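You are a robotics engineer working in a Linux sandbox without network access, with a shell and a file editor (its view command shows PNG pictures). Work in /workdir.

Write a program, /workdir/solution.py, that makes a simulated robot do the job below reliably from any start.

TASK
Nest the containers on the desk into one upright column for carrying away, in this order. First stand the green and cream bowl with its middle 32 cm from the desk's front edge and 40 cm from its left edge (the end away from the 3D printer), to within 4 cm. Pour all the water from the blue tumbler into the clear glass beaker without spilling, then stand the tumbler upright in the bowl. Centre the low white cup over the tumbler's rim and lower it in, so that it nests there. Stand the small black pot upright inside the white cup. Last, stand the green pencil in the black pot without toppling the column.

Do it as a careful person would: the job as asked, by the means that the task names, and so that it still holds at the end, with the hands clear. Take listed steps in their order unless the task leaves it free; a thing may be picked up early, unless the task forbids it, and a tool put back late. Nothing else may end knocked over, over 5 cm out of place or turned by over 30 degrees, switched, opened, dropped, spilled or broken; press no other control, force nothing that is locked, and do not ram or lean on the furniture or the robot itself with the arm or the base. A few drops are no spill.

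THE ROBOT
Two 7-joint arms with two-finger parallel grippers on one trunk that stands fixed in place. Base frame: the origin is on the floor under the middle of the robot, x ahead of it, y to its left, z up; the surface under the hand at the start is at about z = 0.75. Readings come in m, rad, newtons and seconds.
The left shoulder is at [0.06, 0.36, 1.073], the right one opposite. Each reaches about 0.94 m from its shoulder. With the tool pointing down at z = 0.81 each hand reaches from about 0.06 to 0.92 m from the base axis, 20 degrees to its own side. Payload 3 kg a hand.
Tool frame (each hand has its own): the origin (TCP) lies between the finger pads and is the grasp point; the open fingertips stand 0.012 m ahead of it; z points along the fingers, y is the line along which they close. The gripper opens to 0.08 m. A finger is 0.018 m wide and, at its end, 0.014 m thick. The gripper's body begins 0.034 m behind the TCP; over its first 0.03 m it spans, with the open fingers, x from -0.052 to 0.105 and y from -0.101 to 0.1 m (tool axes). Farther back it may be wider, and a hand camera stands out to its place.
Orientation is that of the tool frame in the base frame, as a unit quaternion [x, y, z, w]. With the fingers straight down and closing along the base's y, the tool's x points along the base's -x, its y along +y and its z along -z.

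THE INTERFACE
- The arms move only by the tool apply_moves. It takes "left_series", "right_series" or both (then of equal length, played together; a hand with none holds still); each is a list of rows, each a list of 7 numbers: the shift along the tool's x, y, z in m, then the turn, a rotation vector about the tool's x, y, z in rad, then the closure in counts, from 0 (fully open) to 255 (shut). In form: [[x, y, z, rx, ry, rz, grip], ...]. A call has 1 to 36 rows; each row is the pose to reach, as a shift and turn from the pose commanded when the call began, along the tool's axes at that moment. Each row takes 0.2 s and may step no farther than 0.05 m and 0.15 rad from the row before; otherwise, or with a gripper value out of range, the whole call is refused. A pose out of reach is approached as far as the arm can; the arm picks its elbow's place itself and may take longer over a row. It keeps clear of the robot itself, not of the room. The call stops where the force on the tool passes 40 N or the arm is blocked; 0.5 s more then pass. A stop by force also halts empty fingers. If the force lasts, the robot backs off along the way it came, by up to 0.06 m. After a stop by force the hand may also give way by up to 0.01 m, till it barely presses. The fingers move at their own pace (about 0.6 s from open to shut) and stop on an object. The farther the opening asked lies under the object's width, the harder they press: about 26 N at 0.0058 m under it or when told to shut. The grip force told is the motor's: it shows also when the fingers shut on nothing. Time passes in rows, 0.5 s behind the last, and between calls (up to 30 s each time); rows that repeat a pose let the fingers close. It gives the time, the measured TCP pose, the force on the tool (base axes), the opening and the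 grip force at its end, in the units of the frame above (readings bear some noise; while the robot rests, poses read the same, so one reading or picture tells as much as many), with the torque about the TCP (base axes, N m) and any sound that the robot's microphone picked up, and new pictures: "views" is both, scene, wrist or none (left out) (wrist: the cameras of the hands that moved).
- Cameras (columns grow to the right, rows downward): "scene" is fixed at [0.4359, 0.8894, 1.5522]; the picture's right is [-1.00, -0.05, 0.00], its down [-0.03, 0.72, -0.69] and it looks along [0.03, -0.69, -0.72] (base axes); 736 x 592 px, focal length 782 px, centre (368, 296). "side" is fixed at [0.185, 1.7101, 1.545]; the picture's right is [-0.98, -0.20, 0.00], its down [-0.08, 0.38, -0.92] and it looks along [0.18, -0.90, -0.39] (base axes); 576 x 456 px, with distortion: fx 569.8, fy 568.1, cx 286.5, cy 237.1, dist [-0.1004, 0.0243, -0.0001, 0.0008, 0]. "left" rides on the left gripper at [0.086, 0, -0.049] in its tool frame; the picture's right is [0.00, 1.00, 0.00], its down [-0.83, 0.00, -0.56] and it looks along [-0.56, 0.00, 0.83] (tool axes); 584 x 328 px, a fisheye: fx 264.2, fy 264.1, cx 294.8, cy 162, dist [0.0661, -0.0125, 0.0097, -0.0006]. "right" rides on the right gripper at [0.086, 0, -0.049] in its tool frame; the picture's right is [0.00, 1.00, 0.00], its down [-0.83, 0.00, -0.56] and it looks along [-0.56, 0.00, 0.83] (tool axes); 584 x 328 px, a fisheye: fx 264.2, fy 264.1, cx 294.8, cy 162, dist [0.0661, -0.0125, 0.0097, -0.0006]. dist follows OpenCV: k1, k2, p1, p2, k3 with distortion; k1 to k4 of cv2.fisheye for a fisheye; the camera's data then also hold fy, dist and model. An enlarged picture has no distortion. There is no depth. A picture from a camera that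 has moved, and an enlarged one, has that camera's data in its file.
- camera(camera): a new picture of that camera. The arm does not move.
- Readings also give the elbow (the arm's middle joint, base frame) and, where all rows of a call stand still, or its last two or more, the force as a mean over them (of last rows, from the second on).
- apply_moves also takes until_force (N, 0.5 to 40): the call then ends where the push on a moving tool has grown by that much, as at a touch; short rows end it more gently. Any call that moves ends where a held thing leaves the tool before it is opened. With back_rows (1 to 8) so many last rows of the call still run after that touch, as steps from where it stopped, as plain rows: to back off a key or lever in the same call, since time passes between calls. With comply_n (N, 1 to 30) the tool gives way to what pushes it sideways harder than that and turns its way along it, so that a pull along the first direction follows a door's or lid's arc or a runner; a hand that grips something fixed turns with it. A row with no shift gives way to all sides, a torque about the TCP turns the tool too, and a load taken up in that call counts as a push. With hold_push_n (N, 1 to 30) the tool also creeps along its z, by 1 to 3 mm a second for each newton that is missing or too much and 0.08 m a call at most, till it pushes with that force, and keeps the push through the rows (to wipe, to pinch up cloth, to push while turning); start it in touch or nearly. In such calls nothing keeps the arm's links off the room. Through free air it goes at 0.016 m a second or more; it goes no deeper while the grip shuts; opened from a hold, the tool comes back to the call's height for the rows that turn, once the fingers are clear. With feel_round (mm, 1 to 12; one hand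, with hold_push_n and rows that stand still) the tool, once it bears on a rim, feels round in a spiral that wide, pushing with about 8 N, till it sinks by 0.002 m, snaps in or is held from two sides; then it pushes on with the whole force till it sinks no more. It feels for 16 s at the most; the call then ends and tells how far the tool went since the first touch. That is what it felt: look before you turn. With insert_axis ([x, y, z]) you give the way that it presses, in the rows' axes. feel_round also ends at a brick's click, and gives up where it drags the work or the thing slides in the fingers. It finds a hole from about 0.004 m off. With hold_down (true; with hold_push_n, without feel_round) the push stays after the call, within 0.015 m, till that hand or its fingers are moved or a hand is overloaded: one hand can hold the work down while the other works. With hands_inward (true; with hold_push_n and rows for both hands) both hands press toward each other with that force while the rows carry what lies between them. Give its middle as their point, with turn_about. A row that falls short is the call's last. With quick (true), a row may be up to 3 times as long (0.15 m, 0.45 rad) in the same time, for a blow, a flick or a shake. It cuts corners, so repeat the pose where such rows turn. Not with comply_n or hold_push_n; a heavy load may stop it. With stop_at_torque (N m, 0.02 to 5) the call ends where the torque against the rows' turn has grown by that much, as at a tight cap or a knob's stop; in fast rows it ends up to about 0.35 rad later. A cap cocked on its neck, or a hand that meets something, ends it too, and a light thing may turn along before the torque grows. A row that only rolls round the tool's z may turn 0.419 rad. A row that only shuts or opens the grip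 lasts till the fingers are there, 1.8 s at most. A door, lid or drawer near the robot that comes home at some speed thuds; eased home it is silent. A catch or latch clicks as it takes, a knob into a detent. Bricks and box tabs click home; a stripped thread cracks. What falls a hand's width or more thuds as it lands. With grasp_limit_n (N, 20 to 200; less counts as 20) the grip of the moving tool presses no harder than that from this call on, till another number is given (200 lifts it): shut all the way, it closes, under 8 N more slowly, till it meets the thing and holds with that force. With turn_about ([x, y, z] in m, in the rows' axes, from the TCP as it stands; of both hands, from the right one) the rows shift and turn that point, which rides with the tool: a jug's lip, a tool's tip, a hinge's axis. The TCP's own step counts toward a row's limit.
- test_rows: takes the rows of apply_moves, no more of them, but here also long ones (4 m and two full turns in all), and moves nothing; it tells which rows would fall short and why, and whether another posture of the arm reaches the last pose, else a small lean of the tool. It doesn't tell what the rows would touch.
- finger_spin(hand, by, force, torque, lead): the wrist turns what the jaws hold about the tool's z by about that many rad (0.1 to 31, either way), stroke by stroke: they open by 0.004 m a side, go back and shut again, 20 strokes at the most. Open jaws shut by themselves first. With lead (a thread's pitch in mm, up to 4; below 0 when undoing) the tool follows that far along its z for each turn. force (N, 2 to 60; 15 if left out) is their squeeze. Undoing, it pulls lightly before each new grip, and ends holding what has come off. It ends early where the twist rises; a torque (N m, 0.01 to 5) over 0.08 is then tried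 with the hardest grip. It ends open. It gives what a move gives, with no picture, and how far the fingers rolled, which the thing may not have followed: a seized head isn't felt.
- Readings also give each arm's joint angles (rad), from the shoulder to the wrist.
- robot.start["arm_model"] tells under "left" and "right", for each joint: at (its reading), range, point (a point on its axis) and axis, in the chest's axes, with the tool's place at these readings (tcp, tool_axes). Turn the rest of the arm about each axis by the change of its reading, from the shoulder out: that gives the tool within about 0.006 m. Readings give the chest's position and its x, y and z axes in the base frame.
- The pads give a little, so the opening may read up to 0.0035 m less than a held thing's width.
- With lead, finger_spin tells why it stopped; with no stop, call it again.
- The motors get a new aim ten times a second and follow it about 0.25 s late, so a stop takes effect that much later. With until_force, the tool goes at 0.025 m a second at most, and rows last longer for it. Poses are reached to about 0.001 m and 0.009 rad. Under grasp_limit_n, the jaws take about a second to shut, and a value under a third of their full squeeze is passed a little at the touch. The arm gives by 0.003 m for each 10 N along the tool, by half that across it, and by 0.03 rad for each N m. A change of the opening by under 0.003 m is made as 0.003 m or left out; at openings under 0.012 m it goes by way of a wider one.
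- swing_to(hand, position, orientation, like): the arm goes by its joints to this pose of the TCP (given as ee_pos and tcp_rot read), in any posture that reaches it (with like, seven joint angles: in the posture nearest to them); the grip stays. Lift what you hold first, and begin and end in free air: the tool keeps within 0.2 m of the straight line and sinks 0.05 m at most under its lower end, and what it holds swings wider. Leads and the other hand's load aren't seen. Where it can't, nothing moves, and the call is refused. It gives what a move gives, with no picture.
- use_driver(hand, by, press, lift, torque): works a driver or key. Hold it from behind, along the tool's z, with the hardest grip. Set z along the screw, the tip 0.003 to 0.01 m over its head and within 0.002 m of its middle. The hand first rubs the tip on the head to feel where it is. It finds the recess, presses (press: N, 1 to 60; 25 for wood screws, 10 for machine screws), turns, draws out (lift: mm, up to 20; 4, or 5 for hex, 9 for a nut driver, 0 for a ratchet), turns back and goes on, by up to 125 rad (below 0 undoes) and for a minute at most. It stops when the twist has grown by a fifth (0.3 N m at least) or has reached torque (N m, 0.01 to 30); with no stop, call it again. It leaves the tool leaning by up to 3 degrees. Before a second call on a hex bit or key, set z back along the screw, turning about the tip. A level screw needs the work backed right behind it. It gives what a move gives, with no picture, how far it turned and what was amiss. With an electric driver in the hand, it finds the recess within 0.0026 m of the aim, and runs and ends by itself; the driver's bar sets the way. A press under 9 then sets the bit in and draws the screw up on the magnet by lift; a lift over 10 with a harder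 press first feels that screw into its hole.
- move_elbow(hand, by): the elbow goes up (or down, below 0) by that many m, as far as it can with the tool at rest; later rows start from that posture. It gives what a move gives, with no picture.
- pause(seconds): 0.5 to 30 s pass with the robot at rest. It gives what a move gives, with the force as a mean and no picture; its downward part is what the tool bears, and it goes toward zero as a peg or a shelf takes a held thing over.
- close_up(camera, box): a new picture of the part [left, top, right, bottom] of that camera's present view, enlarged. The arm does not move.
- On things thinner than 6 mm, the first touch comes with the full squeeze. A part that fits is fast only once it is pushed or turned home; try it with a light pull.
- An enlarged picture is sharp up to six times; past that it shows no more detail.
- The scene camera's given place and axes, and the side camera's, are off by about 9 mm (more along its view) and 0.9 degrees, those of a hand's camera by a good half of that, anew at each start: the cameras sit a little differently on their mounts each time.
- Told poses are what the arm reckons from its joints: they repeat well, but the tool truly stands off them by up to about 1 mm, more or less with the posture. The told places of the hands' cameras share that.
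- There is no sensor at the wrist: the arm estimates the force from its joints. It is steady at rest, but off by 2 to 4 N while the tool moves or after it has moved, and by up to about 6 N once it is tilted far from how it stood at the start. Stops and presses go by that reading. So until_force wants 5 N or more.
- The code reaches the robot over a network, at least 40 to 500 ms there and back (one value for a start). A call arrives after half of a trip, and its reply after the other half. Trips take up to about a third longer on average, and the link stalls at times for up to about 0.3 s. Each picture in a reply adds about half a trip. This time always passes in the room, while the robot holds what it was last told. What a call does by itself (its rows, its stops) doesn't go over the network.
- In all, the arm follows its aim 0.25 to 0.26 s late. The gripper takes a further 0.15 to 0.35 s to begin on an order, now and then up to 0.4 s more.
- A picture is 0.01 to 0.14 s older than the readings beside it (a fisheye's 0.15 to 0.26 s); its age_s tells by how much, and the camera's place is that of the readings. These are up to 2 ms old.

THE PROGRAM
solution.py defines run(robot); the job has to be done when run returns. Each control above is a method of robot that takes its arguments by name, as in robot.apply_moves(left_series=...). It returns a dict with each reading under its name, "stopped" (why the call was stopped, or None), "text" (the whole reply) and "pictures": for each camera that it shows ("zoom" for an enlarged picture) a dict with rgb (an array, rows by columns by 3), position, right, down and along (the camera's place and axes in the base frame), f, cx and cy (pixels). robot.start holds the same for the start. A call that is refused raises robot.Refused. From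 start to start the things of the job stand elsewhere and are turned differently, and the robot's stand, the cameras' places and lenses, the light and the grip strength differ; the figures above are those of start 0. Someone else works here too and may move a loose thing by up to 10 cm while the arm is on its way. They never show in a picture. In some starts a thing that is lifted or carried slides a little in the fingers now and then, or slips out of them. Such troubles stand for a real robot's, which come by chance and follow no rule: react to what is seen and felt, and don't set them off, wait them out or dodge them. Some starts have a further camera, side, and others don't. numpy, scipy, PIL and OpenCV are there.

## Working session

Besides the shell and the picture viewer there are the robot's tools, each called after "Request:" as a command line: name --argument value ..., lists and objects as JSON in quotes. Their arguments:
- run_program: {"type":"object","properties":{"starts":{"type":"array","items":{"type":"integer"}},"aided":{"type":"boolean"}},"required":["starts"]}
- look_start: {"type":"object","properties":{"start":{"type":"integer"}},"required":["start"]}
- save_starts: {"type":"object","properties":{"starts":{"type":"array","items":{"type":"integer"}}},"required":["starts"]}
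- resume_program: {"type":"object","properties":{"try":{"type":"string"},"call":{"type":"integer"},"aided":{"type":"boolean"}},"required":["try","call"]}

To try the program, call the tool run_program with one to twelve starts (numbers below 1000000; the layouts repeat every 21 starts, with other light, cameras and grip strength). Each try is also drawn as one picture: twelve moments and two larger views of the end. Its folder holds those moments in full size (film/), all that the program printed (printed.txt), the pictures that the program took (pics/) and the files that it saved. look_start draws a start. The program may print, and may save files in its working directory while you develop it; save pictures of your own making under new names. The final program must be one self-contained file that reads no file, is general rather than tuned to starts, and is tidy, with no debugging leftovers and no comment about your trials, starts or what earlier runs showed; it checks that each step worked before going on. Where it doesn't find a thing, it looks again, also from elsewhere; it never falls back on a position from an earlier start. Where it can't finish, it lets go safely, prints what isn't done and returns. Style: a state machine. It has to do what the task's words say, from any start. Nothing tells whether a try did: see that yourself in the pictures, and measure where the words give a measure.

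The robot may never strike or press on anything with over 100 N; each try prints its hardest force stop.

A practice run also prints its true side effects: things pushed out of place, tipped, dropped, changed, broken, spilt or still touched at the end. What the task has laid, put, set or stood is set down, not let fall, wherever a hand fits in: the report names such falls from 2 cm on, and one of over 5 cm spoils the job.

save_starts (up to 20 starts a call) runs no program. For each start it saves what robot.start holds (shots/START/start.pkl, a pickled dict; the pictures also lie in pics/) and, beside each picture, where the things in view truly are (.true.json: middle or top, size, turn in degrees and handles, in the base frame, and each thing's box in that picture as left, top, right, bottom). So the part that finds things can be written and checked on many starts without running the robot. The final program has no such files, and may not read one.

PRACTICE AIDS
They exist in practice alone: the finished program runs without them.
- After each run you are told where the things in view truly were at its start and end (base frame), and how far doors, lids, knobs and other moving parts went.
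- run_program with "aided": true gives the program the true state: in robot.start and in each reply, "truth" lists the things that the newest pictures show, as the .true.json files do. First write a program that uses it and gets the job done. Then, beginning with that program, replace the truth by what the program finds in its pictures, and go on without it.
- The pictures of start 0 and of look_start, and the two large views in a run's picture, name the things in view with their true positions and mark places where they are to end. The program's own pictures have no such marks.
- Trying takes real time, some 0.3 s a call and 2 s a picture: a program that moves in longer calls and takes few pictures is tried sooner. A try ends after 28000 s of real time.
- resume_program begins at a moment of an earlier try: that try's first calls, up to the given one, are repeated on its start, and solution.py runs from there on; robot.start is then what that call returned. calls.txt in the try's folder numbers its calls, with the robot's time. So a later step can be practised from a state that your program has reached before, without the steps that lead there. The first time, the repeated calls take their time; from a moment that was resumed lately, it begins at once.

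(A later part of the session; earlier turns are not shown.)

View /workdir/v3019.png

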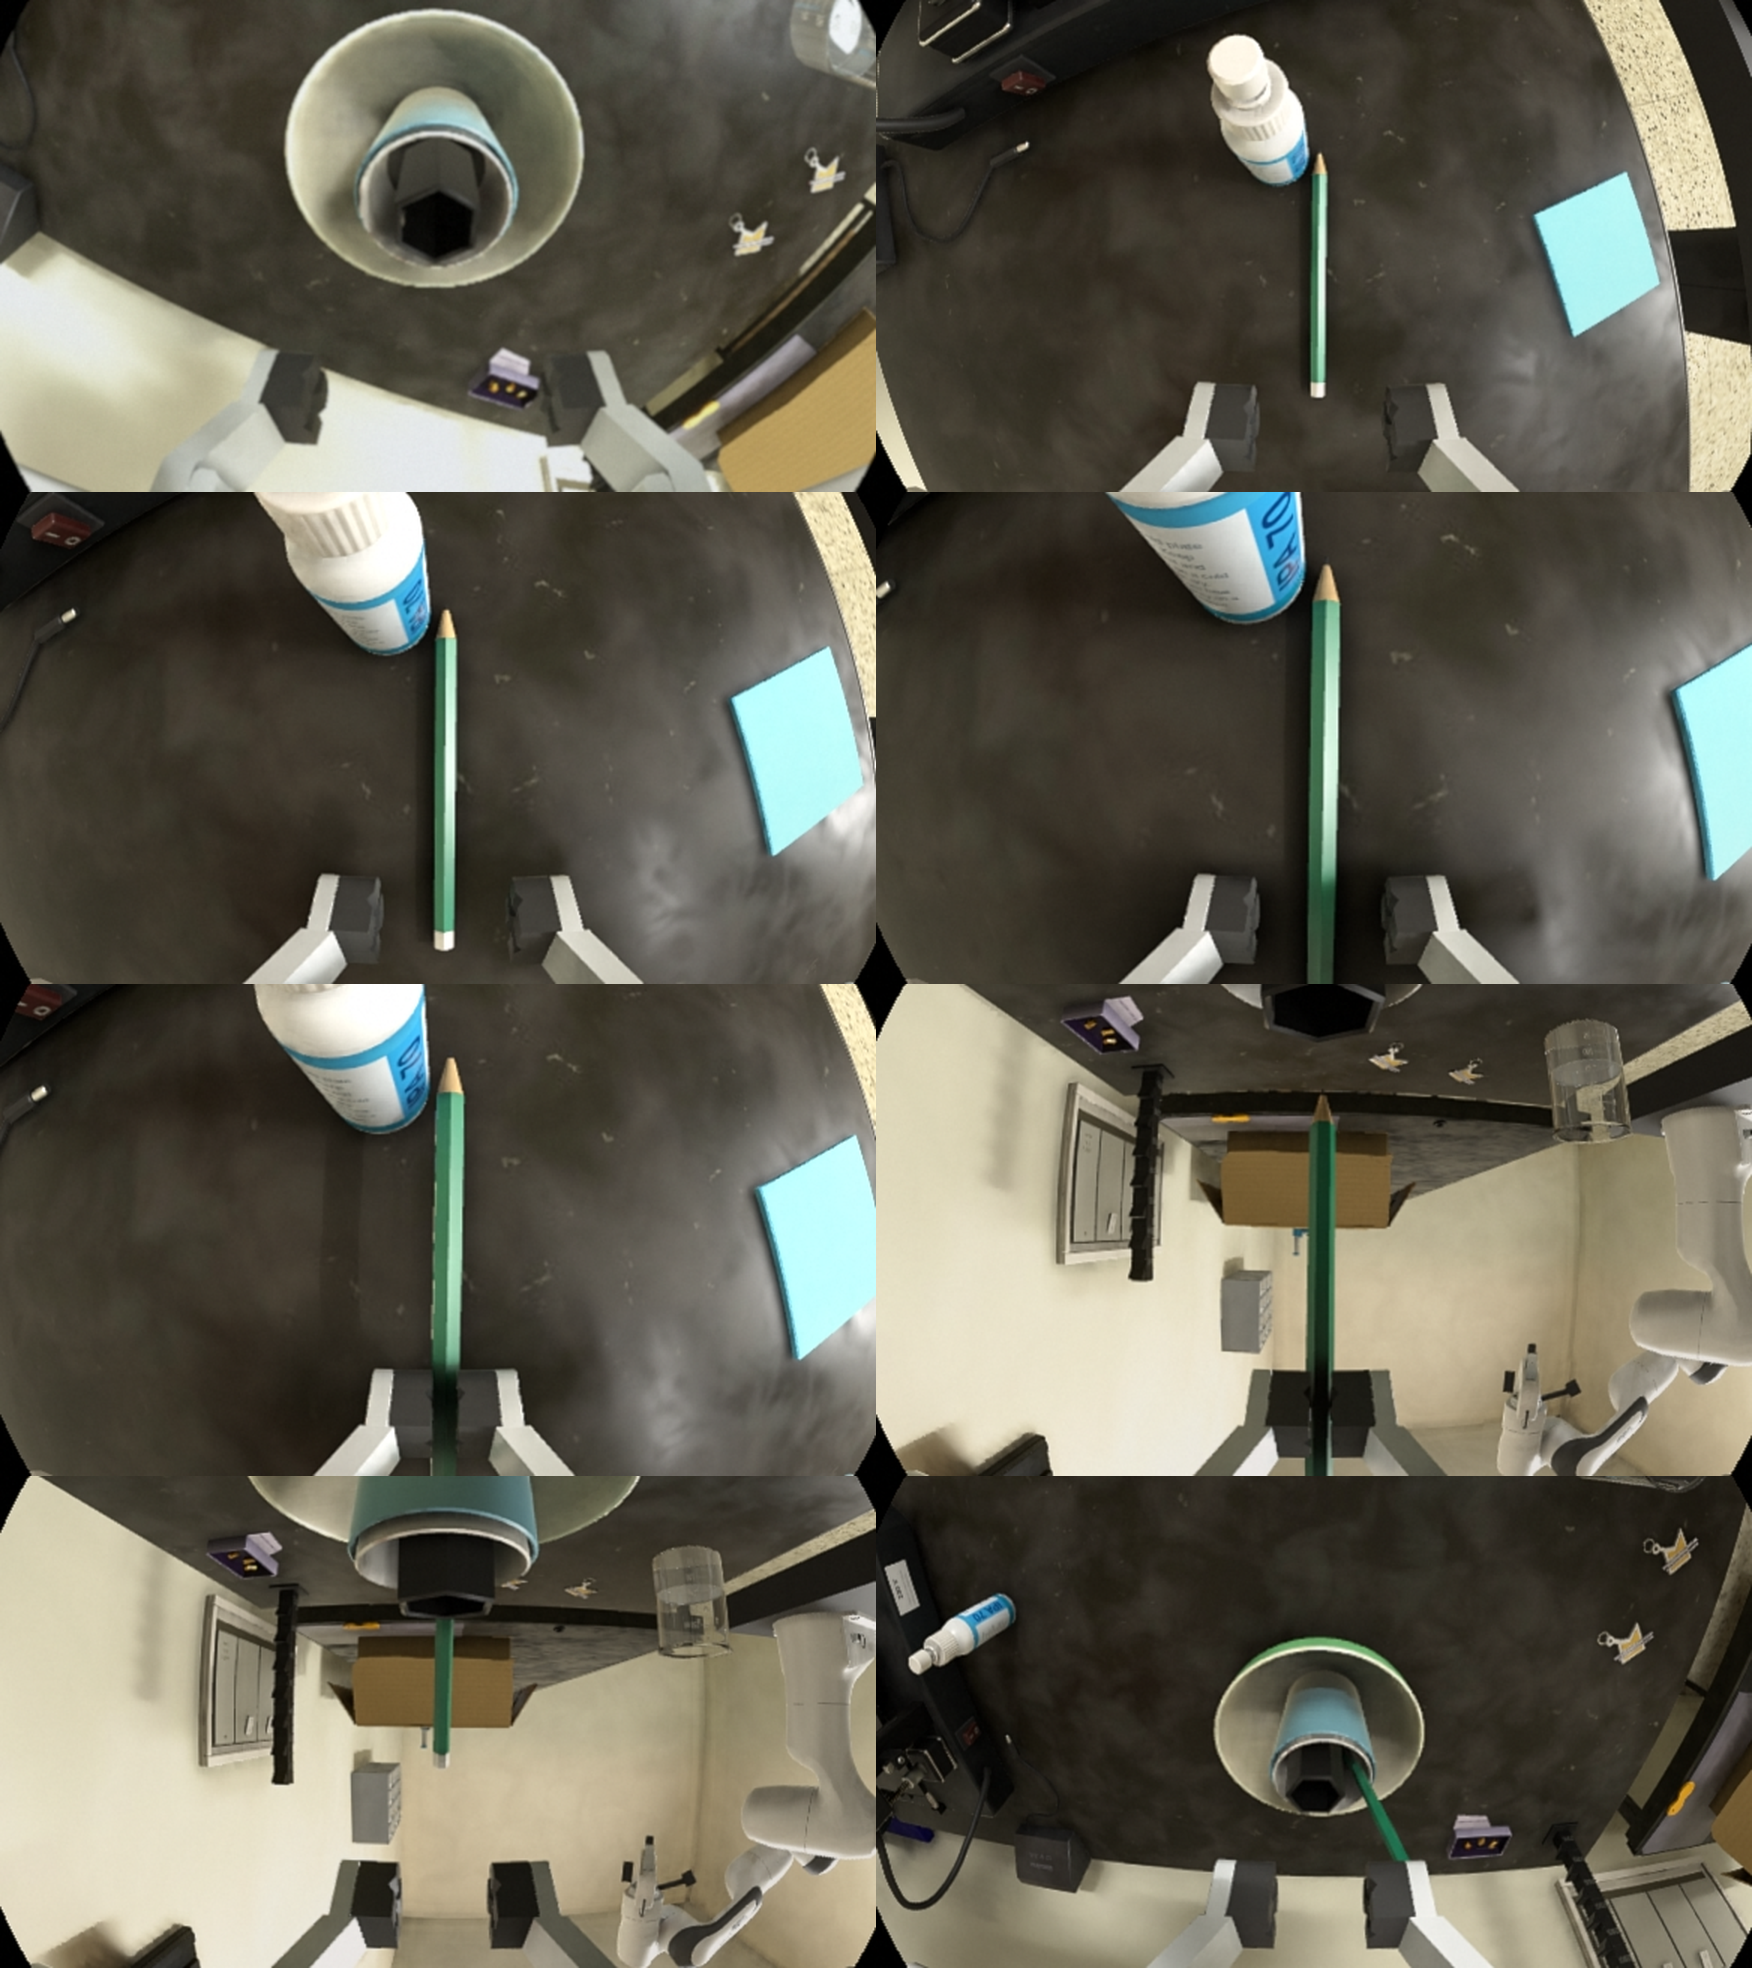

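```bash
cd /workdir; cat src/a_base.py
```

```text
"""Nest the containers on the desk into one column: bowl, tumbler, cup, pot, pencil.

Both hand cameras survey the desk and are calibrated on what they see.  A state machine then
works through the job.  Each step looks at its thing again from close by, plans a clear way,
checks the grip and checks the result.

A tool pose is [x, y, z, yaw, pitch, roll] in the base frame.  With all angles zero the fingers
point down and the camera is on the robot's side.  Yaw is about the vertical and is not wrapped,
so that it tells how far the wrist is wound.  Pitch tips the fingers away from the camera's side.
"""
from collections import Counter
from contextlib import suppress
from copy import copy
from dataclasses import dataclass, replace
from enum import Enum, auto

import cv2
import numpy as np
from scipy import ndimage
from scipy.spatial.transform import Rotation

UP = np.array([0.0, 0.0, 1.0])
DESK_Z = 0.75
BOWL_SPOT = (0.32, -0.40)
BOWL_LEEWAY = 0.032


class Setback(Exception):
    """A step did not work out; the state machine recovers and tries again."""


# --------------------------------------------------------------------------------------------
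# Geometry

def unit(v):
    v = np.asarray(v, float)
    return v / np.maximum(np.linalg.norm(v, axis=-1, keepdims=True), 1e-12)


def dot(a, b):
    return np.sum(a * b, axis=-1)


def heading(angle):
    return np.stack([np.cos(angle), np.sin(angle), np.zeros_like(angle, float)], -1)


def leaning(tilt, bearing):
    """Directions that lean from the vertical by `tilt`, toward the heading `bearing`."""
    return np.sin(tilt)[:, None] * heading(bearing) + np.outer(np.cos(tilt), UP)


def turn(axis, angle):
    """Rotation matrices about one unit axis, for any array of angles."""
    k = np.cross(np.eye(3), axis)
    angle = np.asarray(angle, float)[..., None, None]
    return np.eye(3) + np.sin(angle) * k + (1 - np.cos(angle)) * (k @ k)


def frame(pose):
    """The tool's axes (columns) at one or many poses."""
    pose = np.asarray(pose, float)
    x, y, z = np.eye(3)
    return turn(z, pose[..., 3]) @ turn(y, np.pi - pose[..., 4]) @ turn(x, pose[..., 5])


def tilt_of(up):
    """The pitch and roll at which the direction `up`, given in tool axes, is vertical."""
    return np.arcsin(np.clip(-up[0], -1, 1)), np.arctan2(-up[1], -up[2])


def pose_from(position, axes, near_yaw):
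    pitch, roll = tilt_of(axes[2])
    rest = axes @ frame([0, 0, 0, 0, pitch, roll]).T
    yaw = np.arctan2(rest[1, 0], rest[0, 0])
    return np.array([*position, near_yaw + (yaw - near_yaw + np.pi) % (2 * np.pi) - np.pi, pitch, roll])


def shifted(pose, shift):
    """The pose(s) moved by a shift in base axes."""
    shift = np.asarray(shift, float)
    return pose + np.concatenate([shift, np.zeros_like(shift)], -1)


def raised(pose, height):
    return shifted(pose, np.multiply.outer(height, UP))


def carried(pose, spheres):
    """Spheres [x, y, z, radius] given in tool axes, as they lie at the pose(s)."""
    centres = pose[..., None, :3] + spheres[:, :3] @ np.swapaxes(frame(pose), -1, -2)
    return np.concatenate([centres, np.broadcast_to(spheres[:, 3:], centres.shape[:-1] + (1,))], -1)


def pose_grid(*columns):
    """Every combination of the given values, one array for each column."""
    return [grid.ravel() for grid in np.meshgrid(*columns, indexing="ij")]


def as_spheres(points):
    """Each point as a set of one sphere of no size."""
    return np.concatenate([points, np.zeros_like(points[..., :1])], -1)[..., None, :]


def side_axes(axis):
    """Two unit vectors square to the axis and to each other."""
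    first = unit(np.cross(axis, [0.48, 0.6, 0.64]))
    return first, np.cross(axis, first)


# --------------------------------------------------------------------------------------------
# The things and the room

# A tone weighs the logarithms of red, green and blue so that it drops by 1 or more at a thing's edge.
WHITE = (3.5, 0, 0)
BLUE = (-8, 4, 4)
NOT_BLUE = (8, -4, -4)
GREEN = (-3, 6, -3)
LIT_GREEN = (-1.5, 3.5, 0)
PALE_BLUE = (0, 0, 3.3)
BLACK = (-2.2, -2.2, -2.2)
GLASS = (2.7, 2.7, 2.7)
LIGHTER_OR_DARKER = (2.2, 2.2, 2.2)


@dataclass(frozen=True)
class Shape:
    """A thing as a blunt cone, which shows its tone between the heights `seen` and within the
    radius `mouth` of its opening.
    The next thing of the column rests in it at the height `floor`."""
    name: str
    height: float
    foot_radius: float
    rim_radius: float
    tone: tuple
    seen: tuple
    floor: float = 0.0
    mouth: float = 0.0

    def radius_at(self, height):
        return self.foot_radius + (self.rim_radius - self.foot_radius) * height / self.height


BOWL = Shape("bowl", 0.065, 0.056, 0.0777, WHITE, (0.061, 0.065), floor=0.004)
TUMBLER = Shape("tumbler", 0.095, 0.032, 0.0362, BLUE, (0, 0.0945), floor=0.049)
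BEAKER = Shape("beaker", 0.095, 0.034, 0.035, GLASS, (0, 0.095), mouth=0.033)
CUP = Shape("cup", 0.045, 0.028, 0.033, WHITE, (0, 0.0442), floor=0.004)
POT = Shape("pot", 0.058, 0.018, 0.018, BLACK, (0, 0.058), floor=0.004, mouth=0.0148)
PENCIL = Shape("pencil", 0.127, 0.0036, 0.0036, LIT_GREEN, (0.001, 0.126))
BOTTLE = Shape("spray bottle", 0.114, 0.0155, 0.0155, PALE_BLUE, (0, 0.075))
TOWER = Shape("printed tower", 0.247, 0.024, 0.024, BLACK, (0, 0.247))
WATER = Shape("water", 0.001, 0.0295, 0.0295, NOT_BLUE, (0, 0.001))
CONTAINERS = (TUMBLER, CUP, POT)
COLUMN = (BOWL, *CONTAINERS, PENCIL)


@dataclass(frozen=True, eq=False)
class Thing:
    """A shape at a place: `foot` is the middle of its bottom, `axis` points to its top."""
    shape: Shape
    foot: np.ndarray
    axis: np.ndarray

    @property
    def top(self):
        return self.foot + self.shape.height * self.axis

    @property
    def middle(self):
        return (self.foot + self.top) / 2

    @property
    def upright(self):
        return self.axis[..., 2] > 0.97

    @property
    def vertical(self):
        return np.abs(self.axis[..., 2]) > 0.97

    @property
    def fallen(self):
        return self.shape in CONTAINERS and not self.upright

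    @property
    def tone(self):
        """A pot that lies on the desk mirrors the lamps, and may be lighter than the desk."""
        lies = np.all(self.axis[..., 2] < 0.2) and np.all(self.middle[..., 2] < DESK_Z + 0.04)
        return LIGHTER_OR_DARKER if self.shape is POT and lies else self.shape.tone

    def moved(self, shift, rotation=np.eye(3), about=np.zeros(3)):
        return Thing(self.shape, about + rotation @ (self.foot - about) + shift, rotation @ self.axis)

    def reversed(self):
        return Thing(self.shape, self.top, -self.axis)

    def in_tool(self, pose):
        axes = frame(pose)
        return self.moved(-axes.T @ pose[:3], axes.T)

    def in_base(self, pose):
        return self.moved(pose[:3], frame(pose))

    def distance_to(self, other):
        """How far the end that moved most is from where it is on `other`."""
        return np.linalg.norm([self.foot - other.foot, self.top - other.top], axis=-1).max(0)

    def spheres(self, count=None):
        """Points on the thing's surface, as spheres of no size."""
        a, b = side_axes(self.axis)
        angle = np.linspace(0, 2 * np.pi, count or (16 if self.shape is BOWL else 10), endpoint=False)[:, None]
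        ring = np.cos(angle) * a + np.sin(angle) * b
        points = [self.foot[None]]
        for height in np.linspace(0, self.shape.height, 4):
            points.append(self.foot + height * self.axis + self.shape.radius_at(height) * ring)
        return np.pad(np.concatenate(points), ((0, 0), (0, 1)))


# Space to keep out of, as (x range, y range, z range) from the desk's front left corner.
KEEP_OUT = np.array([
    [(0.10, 0.48), (-1.25, -0.767), (0.0, 0.075)],    # printer base and bed
    [(0.26, 0.46), (-1.25, -0.757), (0.0, 0.215)],    # gantry, motor and leads
    [(0.19, 0.30), (-1.25, -0.825), (0.0, 0.24)],     # print head
    [(0.26, 0.36), (-1.25, -0.758), (0.0, 0.70)],     # printer frame
    [(0.17, 0.45), (-1.25, -0.80), (0.42, 0.75)],     # spool
    [(0.51, 0.62), (-0.81, -0.70), (0.0, 0.07)],      # power supply
    [(0.465, 0.62), (-0.245, -0.155), (0.0, 0.02)],   # small parts along the wall
    [(0.503, 0.537), (-0.097, -0.063), (0.0, 0.247)],  # printed tower
    [(0.69, 0.90), (-1.50, 1.00), (0.0, 1.50)],       # wall
    [(0.52, 0.70), (-1.25, 0.00), (0.46, 1.00)],      # bins on the wall
    [(-0.16, 0.70), (0.08, 1.00), (0.0, 0.025)],      # next desk
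    [(0.14, 0.56), (0.16, 0.60), (0.0, 0.205)],       # carton on it
])
DESK_SIZE = np.array([0.60, 0.76])
TOWER_SPOT = (0.52, -0.08)


class Room:
    """Where things are.  Every obstacle is an upright prism with a rounded-rectangle plan."""

    def __init__(self):
        self.corner = None
        self.desk_axes = np.eye(3)
        self.things = {}
        self.stacked = []
        self.last_seen = {}

    def on_desk(self, x, y):
        """The base-frame point that lies x behind the front edge and -y from the left edge."""
        return self.corner + np.multiply.outer(x, self.desk_axes[:, 0]) + np.multiply.outer(y, self.desk_axes[:, 1])

    def within_desk(self, points, margin=0.0):
        local = (points - self.corner) @ self.desk_axes
        return ((local[..., 0] > margin) & (local[..., 0] < DESK_SIZE[0] - margin)
                & (local[..., 1] < -margin) & (local[..., 1] > margin - DESK_SIZE[1]))

    def note(self, thing):
        """Put in a thing's new place.  What stands in the bowl goes with the bowl."""
        for shape in self.stacked[1:] if thing.shape is BOWL else ():
            self.things[shape] = self.things[shape].moved(thing.foot - self.things[BOWL].foot)
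        self.things[thing.shape] = thing
        self.last_seen[thing.shape] = thing.middle

    def over_bowl(self, thing):
        return BOWL in self.things and np.linalg.norm((thing.middle - self.things[BOWL].foot)[:2]) < BOWL.rim_radius

    def bowl_is_placed(self):
        return BOWL in self.things and np.linalg.norm(self.things[BOWL].foot - self.on_desk(*BOWL_SPOT)) < BOWL_LEEWAY

    def seat(self, shape):
        """Where the foot of a thing comes to rest in the column."""
        under = self.things[COLUMN[COLUMN.index(shape) - 1]]
        return under.foot + under.shape.floor * under.axis

    def prisms(self, skip):
        """Rows of [x, y, cos, sin, half length, half width, corner radius, bottom, top]."""
        rows = []
        for (x0, x1), (y0, y1), (z0, z1) in KEEP_OUT:
            centre = self.on_desk((x0 + x1) / 2, (y0 + y1) / 2)
            rows.append([*centre[:2], *self.desk_axes[:2, 0], (x1 - x0) / 2, (y1 - y0) / 2, 0,
                         DESK_Z + z0, DESK_Z + z1])
        for shape, thing in self.things.items():
            if shape not in skip:
                level = np.hypot(*thing.axis[:2])
                along = thing.axis[:2] / level if level > 1e-6 else (1, 0)
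                top = max(thing.foot[2], thing.top[2]) + level * shape.rim_radius
                rows.append([*thing.middle[:2], *along, level * shape.height / 2, 0, shape.rim_radius, DESK_Z, top])
        return np.array(rows)

    def plan_distance(self, spheres, skip):
        prisms = self.prisms(skip)
        x, y, cos, sin, length, width, radius = prisms[:, :7].T
        dx, dy = spheres[..., 0:1] - x, spheres[..., 1:2] - y
        along = np.maximum(np.abs(dx * cos + dy * sin) - length, 0)
        across = np.maximum(np.abs(dy * cos - dx * sin) - width, 0)
        return np.maximum(np.hypot(along, across) - radius, 0), prisms[:, 7], prisms[:, 8]

    def gap(self, spheres, skip=()):
        """The least distance from each set of spheres to any obstacle (not the desk top)."""
        level, bottom, top = self.plan_distance(spheres, skip)
        z = spheres[..., 2:3]
        upright = np.maximum(np.maximum(z - top, bottom - z), 0)
        return (np.hypot(level, upright).min(-1) - spheres[..., 3]).min(-1)

    def lift_needed(self, spheres, margin, skip=()):
        """How far each set of spheres has to rise to pass over everything by the margin."""
        level, bottom, top = self.plan_distance(spheres, skip)
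        reach = (spheres[..., 3] + margin[..., None])[..., None]
        over = top + np.sqrt(np.maximum(reach ** 2 - level ** 2, 0)) - spheres[..., 2:3]
        return np.where((level < reach) & (bottom <= DESK_Z), over, -np.inf).max((-1, -2))


def height_over_desk(spheres):
    return (spheres[..., 2] - spheres[..., 3]).min(-1) - DESK_Z


# --------------------------------------------------------------------------------------------
# The arms

FULL_OPENING = 0.08
EMPTY_GRIP = 0.0012
SHUT = 255
FINGER_TIP = 0.012
FINGER_HALF_WIDTH = 0.009

HAND = np.array(
    [(x, y, -0.044, 0.0105) for x in (-0.011, 0.011) for y in np.linspace(-0.091, 0.091, 11)]
    + [(0, y, z, 0.028) for z in (-0.068, -0.095) for y in np.linspace(-0.078, 0.078, 7)]
    + [(-0.037, 0, z, 0.022) for z in (-0.06, -0.074)]
    + [(0.094, 0, -0.066, 0.021), (0.068, 0, -0.08, 0.012), (0.046, 0, -0.09, 0.012)]
    + [(-0.018, y, -0.132, 0.036) for y in (-0.06, 0.06)]
    + [(0, 0, z, 0.049) for z in (-0.135, -0.16, -0.19, -0.22, -0.25)])


def fingers(opening):
    half = opening / 2
    one = np.array([(-0.003, half + 0.007, 0.005, 0.008), (0.003, half + 0.007, 0.005, 0.008),
                    (0, half + 0.009, -0.008, 0.011), (0, half + 0.017, -0.023, 0.012)])
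    return np.concatenate([one, one * [1, -1, 1, 1]])


class Link:
    """Passes calls to the robot and keeps its newest readings."""

    def __init__(self, robot):
        self.robot = robot
        self.readings = dict(robot.start)

    def call(self, name, **arguments):
        try:
            reply = getattr(self.robot, name)(**arguments)
        except self.robot.Refused as refusal:
            raise Setback(f"the robot refused {name}: {refusal}") from refusal
        self.readings.update(reply)
        return reply


@dataclass(frozen=True)
class Pace:
    """The longest step and turn of one row, and over how many rows the speed builds up."""
    step: float
    angle: float
    ramp: int


FREE = Pace(0.038, 0.125, 2)
CARRY = Pace(0.022, 0.09, 2)
BRIMFUL = Pace(0.016, 0.06, 3)
CREEP = Pace(0.008, 0.04, 1)
POURING = Pace(0.004, 0.028, 2)


class Arm:
    """One arm: its kinematics, its moves and what it holds (a Thing in tool axes).
    It waits at `rest`, beside the robot; the way from there to the desk leads through `gate`."""

    MOST_ROWS = 36
    EASY_POSTURE = np.array([0.3, 0.1, 0.0, 2.0, 0.0, 1.25, 0.3])

    def __init__(self, link, side):
        self.link, self.side = link, side
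        self.outward = 1 if side == "left" else -1
        model = link.readings["arm_model"][side]
        chest = np.array(link.readings["chest position"])
        self.zero = np.array(model["at"])
        self.low, self.high = np.array(model["range"]).T
        self.points = np.array(model["point"]) + chest
        self.axes = unit(model["axis"])
        self.tcp = np.array(model["tcp"]) + chest
        self.tool_axes = np.array(model["tool_axes"]).T
        self.rest = np.array([0.24, 0.62 * self.outward, 1.17, 0.5 * self.outward, 0, 0])
        self.gate = np.array([0.33, 0.12 + 0.24 * self.outward, 1.17, 0, 0, 0])
        self.yaw = 0.0
        self.closure = 0
        self.held = None
        self.taken_at = None

    def read(self, name):
        return np.array(self.link.readings[f"{self.side}_{name}"], float)

    @property
    def pose(self):
        return pose_from(self.read("ee_pos"), Rotation.from_quat(self.read("tcp_rot")).as_matrix(), self.yaw)

    @property
    def width(self):
        return float(self.read("width"))

    @property
    def parked(self):
        return np.linalg.norm(self.pose[:3] - self.rest[:3]) < 0.02

    def forward(self, joints):
        """The tool's place and axes, and every joint's point and axis, for many postures."""
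        rotation, offset = np.broadcast_to(np.eye(3), (len(joints), 3, 3)), 0.0
        points, axes = [], []
        for point, axis, angle in zip(self.points, self.axes, (joints - self.zero).T):
            points.append(rotation @ point + offset)
            axes.append(rotation @ axis)
            rotation = rotation @ turn(axis, angle)
            offset = points[-1] - rotation @ point
        return rotation @ self.tcp + offset, rotation @ self.tool_axes, np.stack(points, 1), np.stack(axes, 1)

    def step_toward(self, joints, position, axes, elbow_pull=0.0):
        """One damped least-squares step that keeps off the joint limits, as the robot's own do."""
        tcp, tool, points, joint_axes = self.forward(joints)
        twist = np.cross(tool, axes, axis=1).sum(2) / 2
        error = np.concatenate([position - tcp, 0.3 * twist], 1)
        jacobian = np.swapaxes(np.concatenate([np.cross(joint_axes, tcp[:, None] - points), 0.3 * joint_axes], 2), 1, 2)
        wish = 0.5 * (np.clip(joints, self.low + 0.25, self.high - 0.25) - joints)
        wish[:, 2] -= elbow_pull * joints[:, 2]
        rest = error - (jacobian @ wish[..., None])[..., 0]
        square = jacobian @ np.swapaxes(jacobian, 1, 2) + 2e-4 * np.eye(6)
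        change = wish + (np.swapaxes(jacobian, 1, 2) @ np.linalg.solve(square, rest[..., None]))[..., 0]
        change /= np.maximum(1, np.abs(change).max(1, keepdims=True) / 0.5)
        return np.clip(joints + change, self.low, self.high), np.linalg.norm(error, axis=1)

    def trace(self, paths, joints, elbow_pull=0.0):
        """Follow many paths from the given joints.  Gives the joints and the room that is left
        at each pose: the least angle to a joint limit or a stretched elbow, 0 if out of reach."""
        joints = np.broadcast_to(joints, (len(paths), 7))
        postures, slack = [], []
        for poses, axes in zip(np.swapaxes(paths, 0, 1), np.swapaxes(frame(paths), 0, 1)):
            for _ in range(3):
                joints, miss = self.step_toward(joints, poses[:, :3], axes, elbow_pull)
            room = np.minimum(np.minimum(joints - self.low, self.high - joints).min(1), joints[:, 3] - 0.6)
            postures.append(joints)
            slack.append(np.where(miss < 0.006, np.maximum(room, 0), 0))
        return np.stack(postures, 1), np.stack(slack, 1)

    def trace_afresh(self, paths):
        """As `trace`, with each path reached from an easy posture."""
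        tcp, tool, _, _ = self.forward(self.EASY_POSTURE[None])
        lead = np.linspace(np.broadcast_to(pose_from(tcp[0], tool[0], 0.0), paths[:, 0].shape), paths[:, 0], 8, axis=1)
        postures, slack = self.trace(np.concatenate([lead[:, 1:], paths], 1), self.EASY_POSTURE, 0.01)
        return postures[:, 7:], slack[:, 7:]

    def links(self, joints):
        """Spheres around the wrist joint, the forearm and the elbow."""
        _, _, points, axes = self.forward(joints.reshape(-1, 7))
        wrist, elbow = points[:, 5], points[:, 3]
        centres = [wrist + offset * axes[:, 5] for offset in (-0.055, 0, 0.055)]
        centres += [wrist + part * (elbow - wrist) for part in (0.25, 0.5, 0.75, 1)]
        radii = np.broadcast_to([[0.058], [0.058], [0.058], [0.085], [0.075], [0.075], [0.09]], (len(wrist), 7, 1))
        return np.concatenate([np.stack(centres, 1), radii], 2).reshape(joints.shape[:-1] + (7, 4))

    def rows(self, poses):
        """The poses as rows for the robot: shifts and turns from where the tool is."""
        here = self.pose
        axes = frame(here)
        turns = Rotation.from_matrix(axes.T @ frame(poses)).as_rotvec()
        for before, now in zip(turns, turns[1:]):
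            other = now - 2 * np.pi * unit(now)
            if np.linalg.norm(other - before) < np.linalg.norm(now - before):
                now[:] = other
        return [[*shift, *rotation, self.closure]
                for shift, rotation in zip(((poses[:, :3] - here[:3]) @ axes).tolist(), turns.tolist())]

    def play(self, poses, **options):
        """One call of apply_moves.  Gives the reason why it stopped early, or None."""
        reply = self.link.call("apply_moves", **{f"{self.side}_series": self.rows(poses)}, **options)
        self.yaw = poses[np.argmin(np.linalg.norm(poses[:, :3] - self.read("ee_pos"), axis=1)), 3] \
            if reply["stopped"] else poses[-1, 3]
        return reply["stopped"]

    def glide(self, waypoints, pace, **options):
        """Go smoothly through the waypoints.  Gives the reason for an early stop, or None."""
        path = np.vstack([self.pose, waypoints])
        steps = np.diff(path, axis=0)
        effort = np.maximum(np.linalg.norm(steps[:, :3], axis=1) / pace.step,
                            np.linalg.norm(steps[:, 3:], axis=1) / pace.angle)
        along = np.concatenate([[0], np.cumsum(effort + 1e-9)])
        legs = int(np.ceil(along[-1] / (self.MOST_ROWS - pace.ramp - 2)))
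        index = np.arange(int(np.ceil(along[-1] / legs)) + pace.ramp)
        speed = np.minimum(np.minimum(index + 1, index[::-1] + 1) / (pace.ramp + 1), 1)
        progress = np.append(np.cumsum(speed) / speed.sum(), 1)
        for leg in range(legs):
            marks = (leg + progress) * along[-1] / legs
            stop = self.play(np.stack([np.interp(marks, along, column) for column in path.T], 1), **options)
            if stop:
                return stop
        return None

    def go(self, waypoints, pace, **options):
        """As `glide`, where any stop or shortfall is a setback."""
        stop = self.glide(waypoints, pace, **options)
        if stop:
            raise Setback(f"the {self.side} arm stopped: {stop}")
        miss = self.pose - np.atleast_2d(waypoints)[-1]
        if np.linalg.norm(miss[:3]) > 0.008 or np.linalg.norm(miss[3:]) > 0.06:
            raise Setback(f"the {self.side} arm fell short of its pose")

    def aim_opening(self, opening):
        """Set the opening that the fingers take during the next move."""
        self.closure = int(round(SHUT * np.clip(1 - opening / FULL_OPENING, 0, 1)))

    def set_opening(self, opening):
        self.aim_opening(opening)
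        self.play(np.tile(self.pose, (3, 1)))
```

```bash
cd /workdir; cat src/b_eyes.py
```

```text
# --------------------------------------------------------------------------------------------
# Seeing

LENS_LIMIT = 1.08
OUTLINE_ERROR = 0.0007
MOUNT_ERROR = np.array([0.004, 0.004, 0.006, 0.006, 0.006, 0.006])
STANDING = np.diag([0.004, 0.004, 0, 0, 0, 0])
LYING = np.diag([0.003, 0.003, 0, 0, 0, 0.08])
PERCHED = np.diag([0.004, 0.004, 0.004, 0.08, 0.08, 0.08])
FLOATING = np.diag([0.002, 0.002, 0.003, 0, 0, 0])
LEANING = np.diag([0.004, 0.004, 0.001, 0.06, 0.06, 0.06])
DESK_CHAMFER = 0.003
MOVED_RADIUS = 0.14
FALLEN_RADIUS = 0.25
DOUBTFUL, LIKELY, CLEAR, CERTAIN = 0.3, 0.48, 0.66, 0.86
FALLEN_EVIDENCE = 0.8
MOUTH_DARKNESS = 5.5

# Where a fallen thing can be propped up by the bowl: ranges of its radius, height and outward tilt.
AGAINST_BOWL = ((0.09, 0.12), (0.028, 0.04), (-75, 76))
ON_BOWL = ((0.04, 0.076), (0.06, 0.105), (-30, 91))

# How a container shows in the column: the radii and heights of a patch on it, and a tone in which
# the given share of that patch exceeds the bowl's inside by the given amount.
SIGNS = {
    TUMBLER: ([0.034], [0.06, 0.07, 0.08, 0.09], BLUE, 0.15, 1.3),
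    CUP: ([0.018, 0.022, 0.026, 0.03], [0.045], NOT_BLUE, 0.75, -2.3),
    POT: ([0.003, 0.006, 0.009, 0.012], [0.056], BLACK, 0.5, 4.0),
}
PENCIL_OVER_POT = replace(PENCIL, tone=GREEN, seen=(0.068, 0.116))

# One finger of the shut gripper: its two parts, and the seam between its dark pad and its light body.
FINGER_PARTS = np.array([[(x, y, z) for x in (-0.0115, 0.0115) for y, z in section] for section in (
    [(0, 0.013), (0.016, 0.013), (-0.001, -0.012), (0.021, -0.012)],
    [(0.002, -0.012), (0.021, -0.012), (0.008, -0.045), (0.04, -0.045)])])
PAD_SEAM = np.array([(0.0097, 0.0086, 0.011), (0.0097, 0.0086, -0.004), (-0.0097, 0.0084, -0.004)])


def outline(thing, eye, count):
    """Points of a thing's outline as seen from the eye, the outward direction at each, and which
    of them show.  The thing may stand for many: its foot and axis can be arrays."""
    shape = thing.shape
    foot, axis = thing.foot[..., None, :], thing.axis[..., None, :]
    eye_height = dot(eye - foot, axis)
    radial = eye - foot - eye_height[..., None] * axis
    near = unit(radial)
    side = np.cross(axis, near)
    graze = shape.radius_at(eye_height) / np.linalg.norm(radial, axis=-1)

    low, high = shape.seen
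    flank_part = (high - low) / (high - low + 3 * shape.rim_radius + 0.02)
    ring = np.linspace(-np.pi, np.pi, 2 * round(count * (1 - flank_part) / 2), endpoint=False) + 0 * graze
    flank = np.linspace(low, high, int(count * flank_part / 2) + 2)[1:-1]
    flank_angle = np.arccos(np.clip(graze, -1, 1)) + 0 * flank
    wall_shows = np.cos(ring) > graze
    parts = [(ring, low, shape.radius_at(low), wall_shows != (eye_height < low)),
             (ring, high, shape.radius_at(high), wall_shows != (eye_height > high))]
    if shape.mouth:
        parts.append((ring, high, shape.mouth, eye_height > high + 0.01))
    parts += [(sign * flank_angle, flank, shape.radius_at(flank), np.abs(graze) < 1) for sign in (-1, 1)]
    angle, height, radius, shows = (np.concatenate(column, -1)[..., None]
                                    for column in zip(*[np.broadcast_arrays(*part) for part in parts]))

    out = np.cos(angle) * near + np.sin(angle) * side
    points = foot + height * axis + radius * out
    tangent = np.where((height > low) & (height < high), axis, np.cross(axis, out))
    normal = unit(np.cross(points - eye, tangent))
    return points, normal * np.sign(dot(normal, out))[..., None], shows[..., 0]


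class View:
    """One picture of a hand camera.  `mount` is how far that camera sits off its told place and
    axes, as a shift and a turn; the array is shared, so that calibration corrects all views."""

    def __init__(self, picture, mount, pose, opening, held):
        self.mount, self.pose, self.opening = mount, pose, opening
        self.held = [held.in_base(pose)] if held else []
        self.told_place = np.array(picture["position"])
        self.told_axes = np.array([picture["right"], picture["down"], picture["along"]]).T
        self.centre = np.array([picture["cx"], picture["cy"]])
        self.focal = np.array([picture["f"], picture["fy"]])
        self.distortion = [*picture["dist"][::-1], 1]
        self.logs = np.log(cv2.GaussianBlur(picture["rgb"].astype(np.float32), (0, 0), 0.8) + 8)

    @property
    def place(self):
        return self.told_place + self.told_axes @ self.mount[:3]

    def project(self, points, limit=LENS_LIMIT):
        axes = self.told_axes @ Rotation.from_rotvec(self.mount[3:]).as_matrix()
        local = (points - self.place) @ axes
        off_axis = np.sqrt(local[..., :1] ** 2 + local[..., 1:2] ** 2) + 1e-12
        angle = np.arctan2(off_axis, local[..., 2:])
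        bent = np.where(angle < limit, angle * np.polyval(self.distortion, angle * angle), 9.0)
        return self.centre + self.focal * local[..., :2] * (bent / off_axis)

    def on_fingers(self, points):
        """Points given on one shut finger, as they lie on each of the two fingers."""
        opened = points + [0, self.opening / 2, 0]
        return [self.pose[:3] + opened * [1, side, 1] @ frame(self.pose).T for side in (1, -1)]

    def seams(self):
        """Points along the seams of the finger pads, and the directions away from the pads."""
        points, normals = [], []
        for side, corners in zip((1, -1), self.on_fingers(PAD_SEAM)):
            for start, end in zip(corners, corners[1:]):
                points.append(np.linspace(start, end, 12)[2:-2])
                normals.append(unit(np.cross(side * (end - start), points[-1] - self.place)))
        return np.concatenate(points), np.concatenate(normals)

    def without(self, things=()):
        """A copy of the view in which the fingers and the given things are left out of all judgement."""
        cover = np.zeros(self.logs.shape[:2], np.uint8)
        for points in [*np.concatenate(self.on_fingers(FINGER_PARTS)), *[thing.spheres(24)[:, :3] for thing in things]]:
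            pixels = self.project(points, limit=1.6)
            pixels = pixels[np.linalg.norm(pixels - self.centre, axis=1) < 1000]
            if len(pixels) > 2:
                cv2.fillConvexPoly(cover, cv2.convexHull(pixels.astype(np.int32)), 1)
        view = copy(self)
        view.logs = np.where(cv2.dilate(cover, np.ones((7, 7), np.uint8))[..., None], np.float32("nan"), self.logs)
        return view

    def sample(self, tone, pixels):
        """The tone at the pixels; not a number where the picture doesn't tell."""
        flat = np.append(pixels, [0, 0]).astype(np.float32).reshape(-1, 2)
        rows = np.resize(flat, (len(flat) // 4096 + 1, min(len(flat), 4096), 2))
        image = cv2.transform(self.logs, np.float32([tone]))
        values = cv2.remap(image, rows, None, cv2.INTER_LINEAR, borderValue=np.nan)
        return values.ravel()[:len(flat) - 1].reshape(pixels.shape[:-1])

    def edges(self, tone, points, normals, tolerance, steps):
        """How far the tone drops at `steps` offsets to either side of the points, within the tolerance.
        Also gives one such step in pixels, and the pixels to a metre."""
        pixels = self.project(points)
        outward = (self.project(points + 1e-4 * normals) - pixels) / 1e-4
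        scale = np.linalg.norm(outward, axis=-1)
        stride = np.maximum(tolerance * scale / (steps + 0.5), 1)
        offsets = np.arange(-steps - 1, steps + 2)[:, None] * (stride[..., None] * unit(outward))[..., None, :]
        rise = np.diff(self.sample(tone, pixels[..., None, :] + offsets))
        drop = -rise[..., 1:] - rise[..., :-1]
        return np.abs(drop) if tone is LIGHTER_OR_DARKER else drop, stride, scale

    def support(self, thing, tolerance, count):
        """Which part of the outline has an edge near it, and which part can be judged at all."""
        points, normals, shows = outline(thing, self.place, count)
        drop = np.full(shows.shape, np.nan)
        drop[shows] = self.edges(thing.tone, points[shows], normals[shows], tolerance, 1)[0].max(-1)
        return np.stack([np.nansum(np.clip(1.3 * drop - 0.3, 0, 1), -1), np.isfinite(drop).sum(-1)]) / shows.sum(-1)

    def misfit(self, tone, points, normals, tolerance):
        """For each point, the offset in pixels of the likeliest edge near it, the weight and the
        coarseness of that finding, and the pixels by which a shift of the point closes the offset."""
        drop, stride, scale = self.edges(tone, points, normals, tolerance, 4)
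        before, at, after = drop[:, :-2], drop[:, 1:-1], drop[:, 2:]
        steps = np.arange(-3, 4)
        offsets = steps + (before - after) / np.minimum(2 * (before + after - 2 * at), -1e-6)
        peaks = np.where((at >= before) & (at >= after) & (at > 0.3), at, 0)
        pick = np.arange(len(points)), np.argmax(np.sqrt(peaks) * np.exp(-steps ** 2 / 18), 1)
        weights = np.minimum(peaks[pick], 1) ** 2 / (1 + (scale * OUTLINE_ERROR) ** 2)
        return np.where(weights > 0, offsets[pick] * stride, 0), weights, stride, scale[:, None] * normals


def fit(views, things, freedom, tolerances, mounts=()):
    """Move the things, and the given camera mounts, so that the outlines lie on the pictures' edges.
    The rows of `freedom` are shifts and turns of a thing that are about as large as may be expected.
    Each thing has a seventh unknown: the pixels by which blur makes it look wider."""
    things = list(things)
    bare = [view.without() for view in views]
    state = np.concatenate([np.zeros(7 * len(things)), *[mount / MOUNT_ERROR for mount in mounts]])

    def equations(view, tone, points, normals, tolerance, index=None):
        offsets, weights, strides, pixels = view.misfit(tone, points, normals, tolerance)
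        slopes = np.zeros((len(points), len(state)))
        if index is not None:
            by_twist = np.hstack([pixels, np.cross(points - things[index].middle, pixels)])
            slopes[:, 7 * index:7 * index + 7] = np.column_stack([by_twist @ freedom.T, np.ones(len(points))])
            offsets = offsets - state[7 * index + 6]
        for number, mount in enumerate(mounts):
            if mount is view.mount:
                by_twist = np.hstack([pixels @ view.told_axes, np.cross(points - view.place, pixels) @ view.told_axes])
                slopes[:, 7 * len(things) + 6 * number:][:, :6] = -by_twist * MOUNT_ERROR
        return slopes, offsets, weights, strides

    for tolerance in tolerances:
        blocks = [equations(view, BLACK, *view.seams(), tolerance) for view in views if mounts and tolerance < 0.008]
        for view in bare:
            for index, thing in enumerate(things):
                points, normals, shows = outline(thing, view.place, 80)
                blocks.append(equations(view, thing.tone, points[shows], normals[shows], tolerance, index))
        slopes, offsets, weights, strides = (np.concatenate(parts) for parts in zip(*blocks))
        change = np.zeros(len(state))
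        for width in (3.0, 1.5, 1.0, 1.0):
            trust = weights / (strides ** 2 + ((offsets - slopes @ change) / width) ** 2)
            change = np.linalg.solve(slopes.T * trust @ slopes + np.eye(len(state)), slopes.T * trust @ offsets - state)
        state += change
        for index, thing in enumerate(things):
            twist = change[7 * index:7 * index + 6] @ freedom
            things[index] = thing.moved(twist[:3], Rotation.from_rotvec(twist[3:]).as_matrix(), thing.middle)
        for mount, scaled in zip(mounts, state[7 * len(things):].reshape(-1, 6)):
            mount[:] = scaled * MOUNT_ERROR
    return things
```

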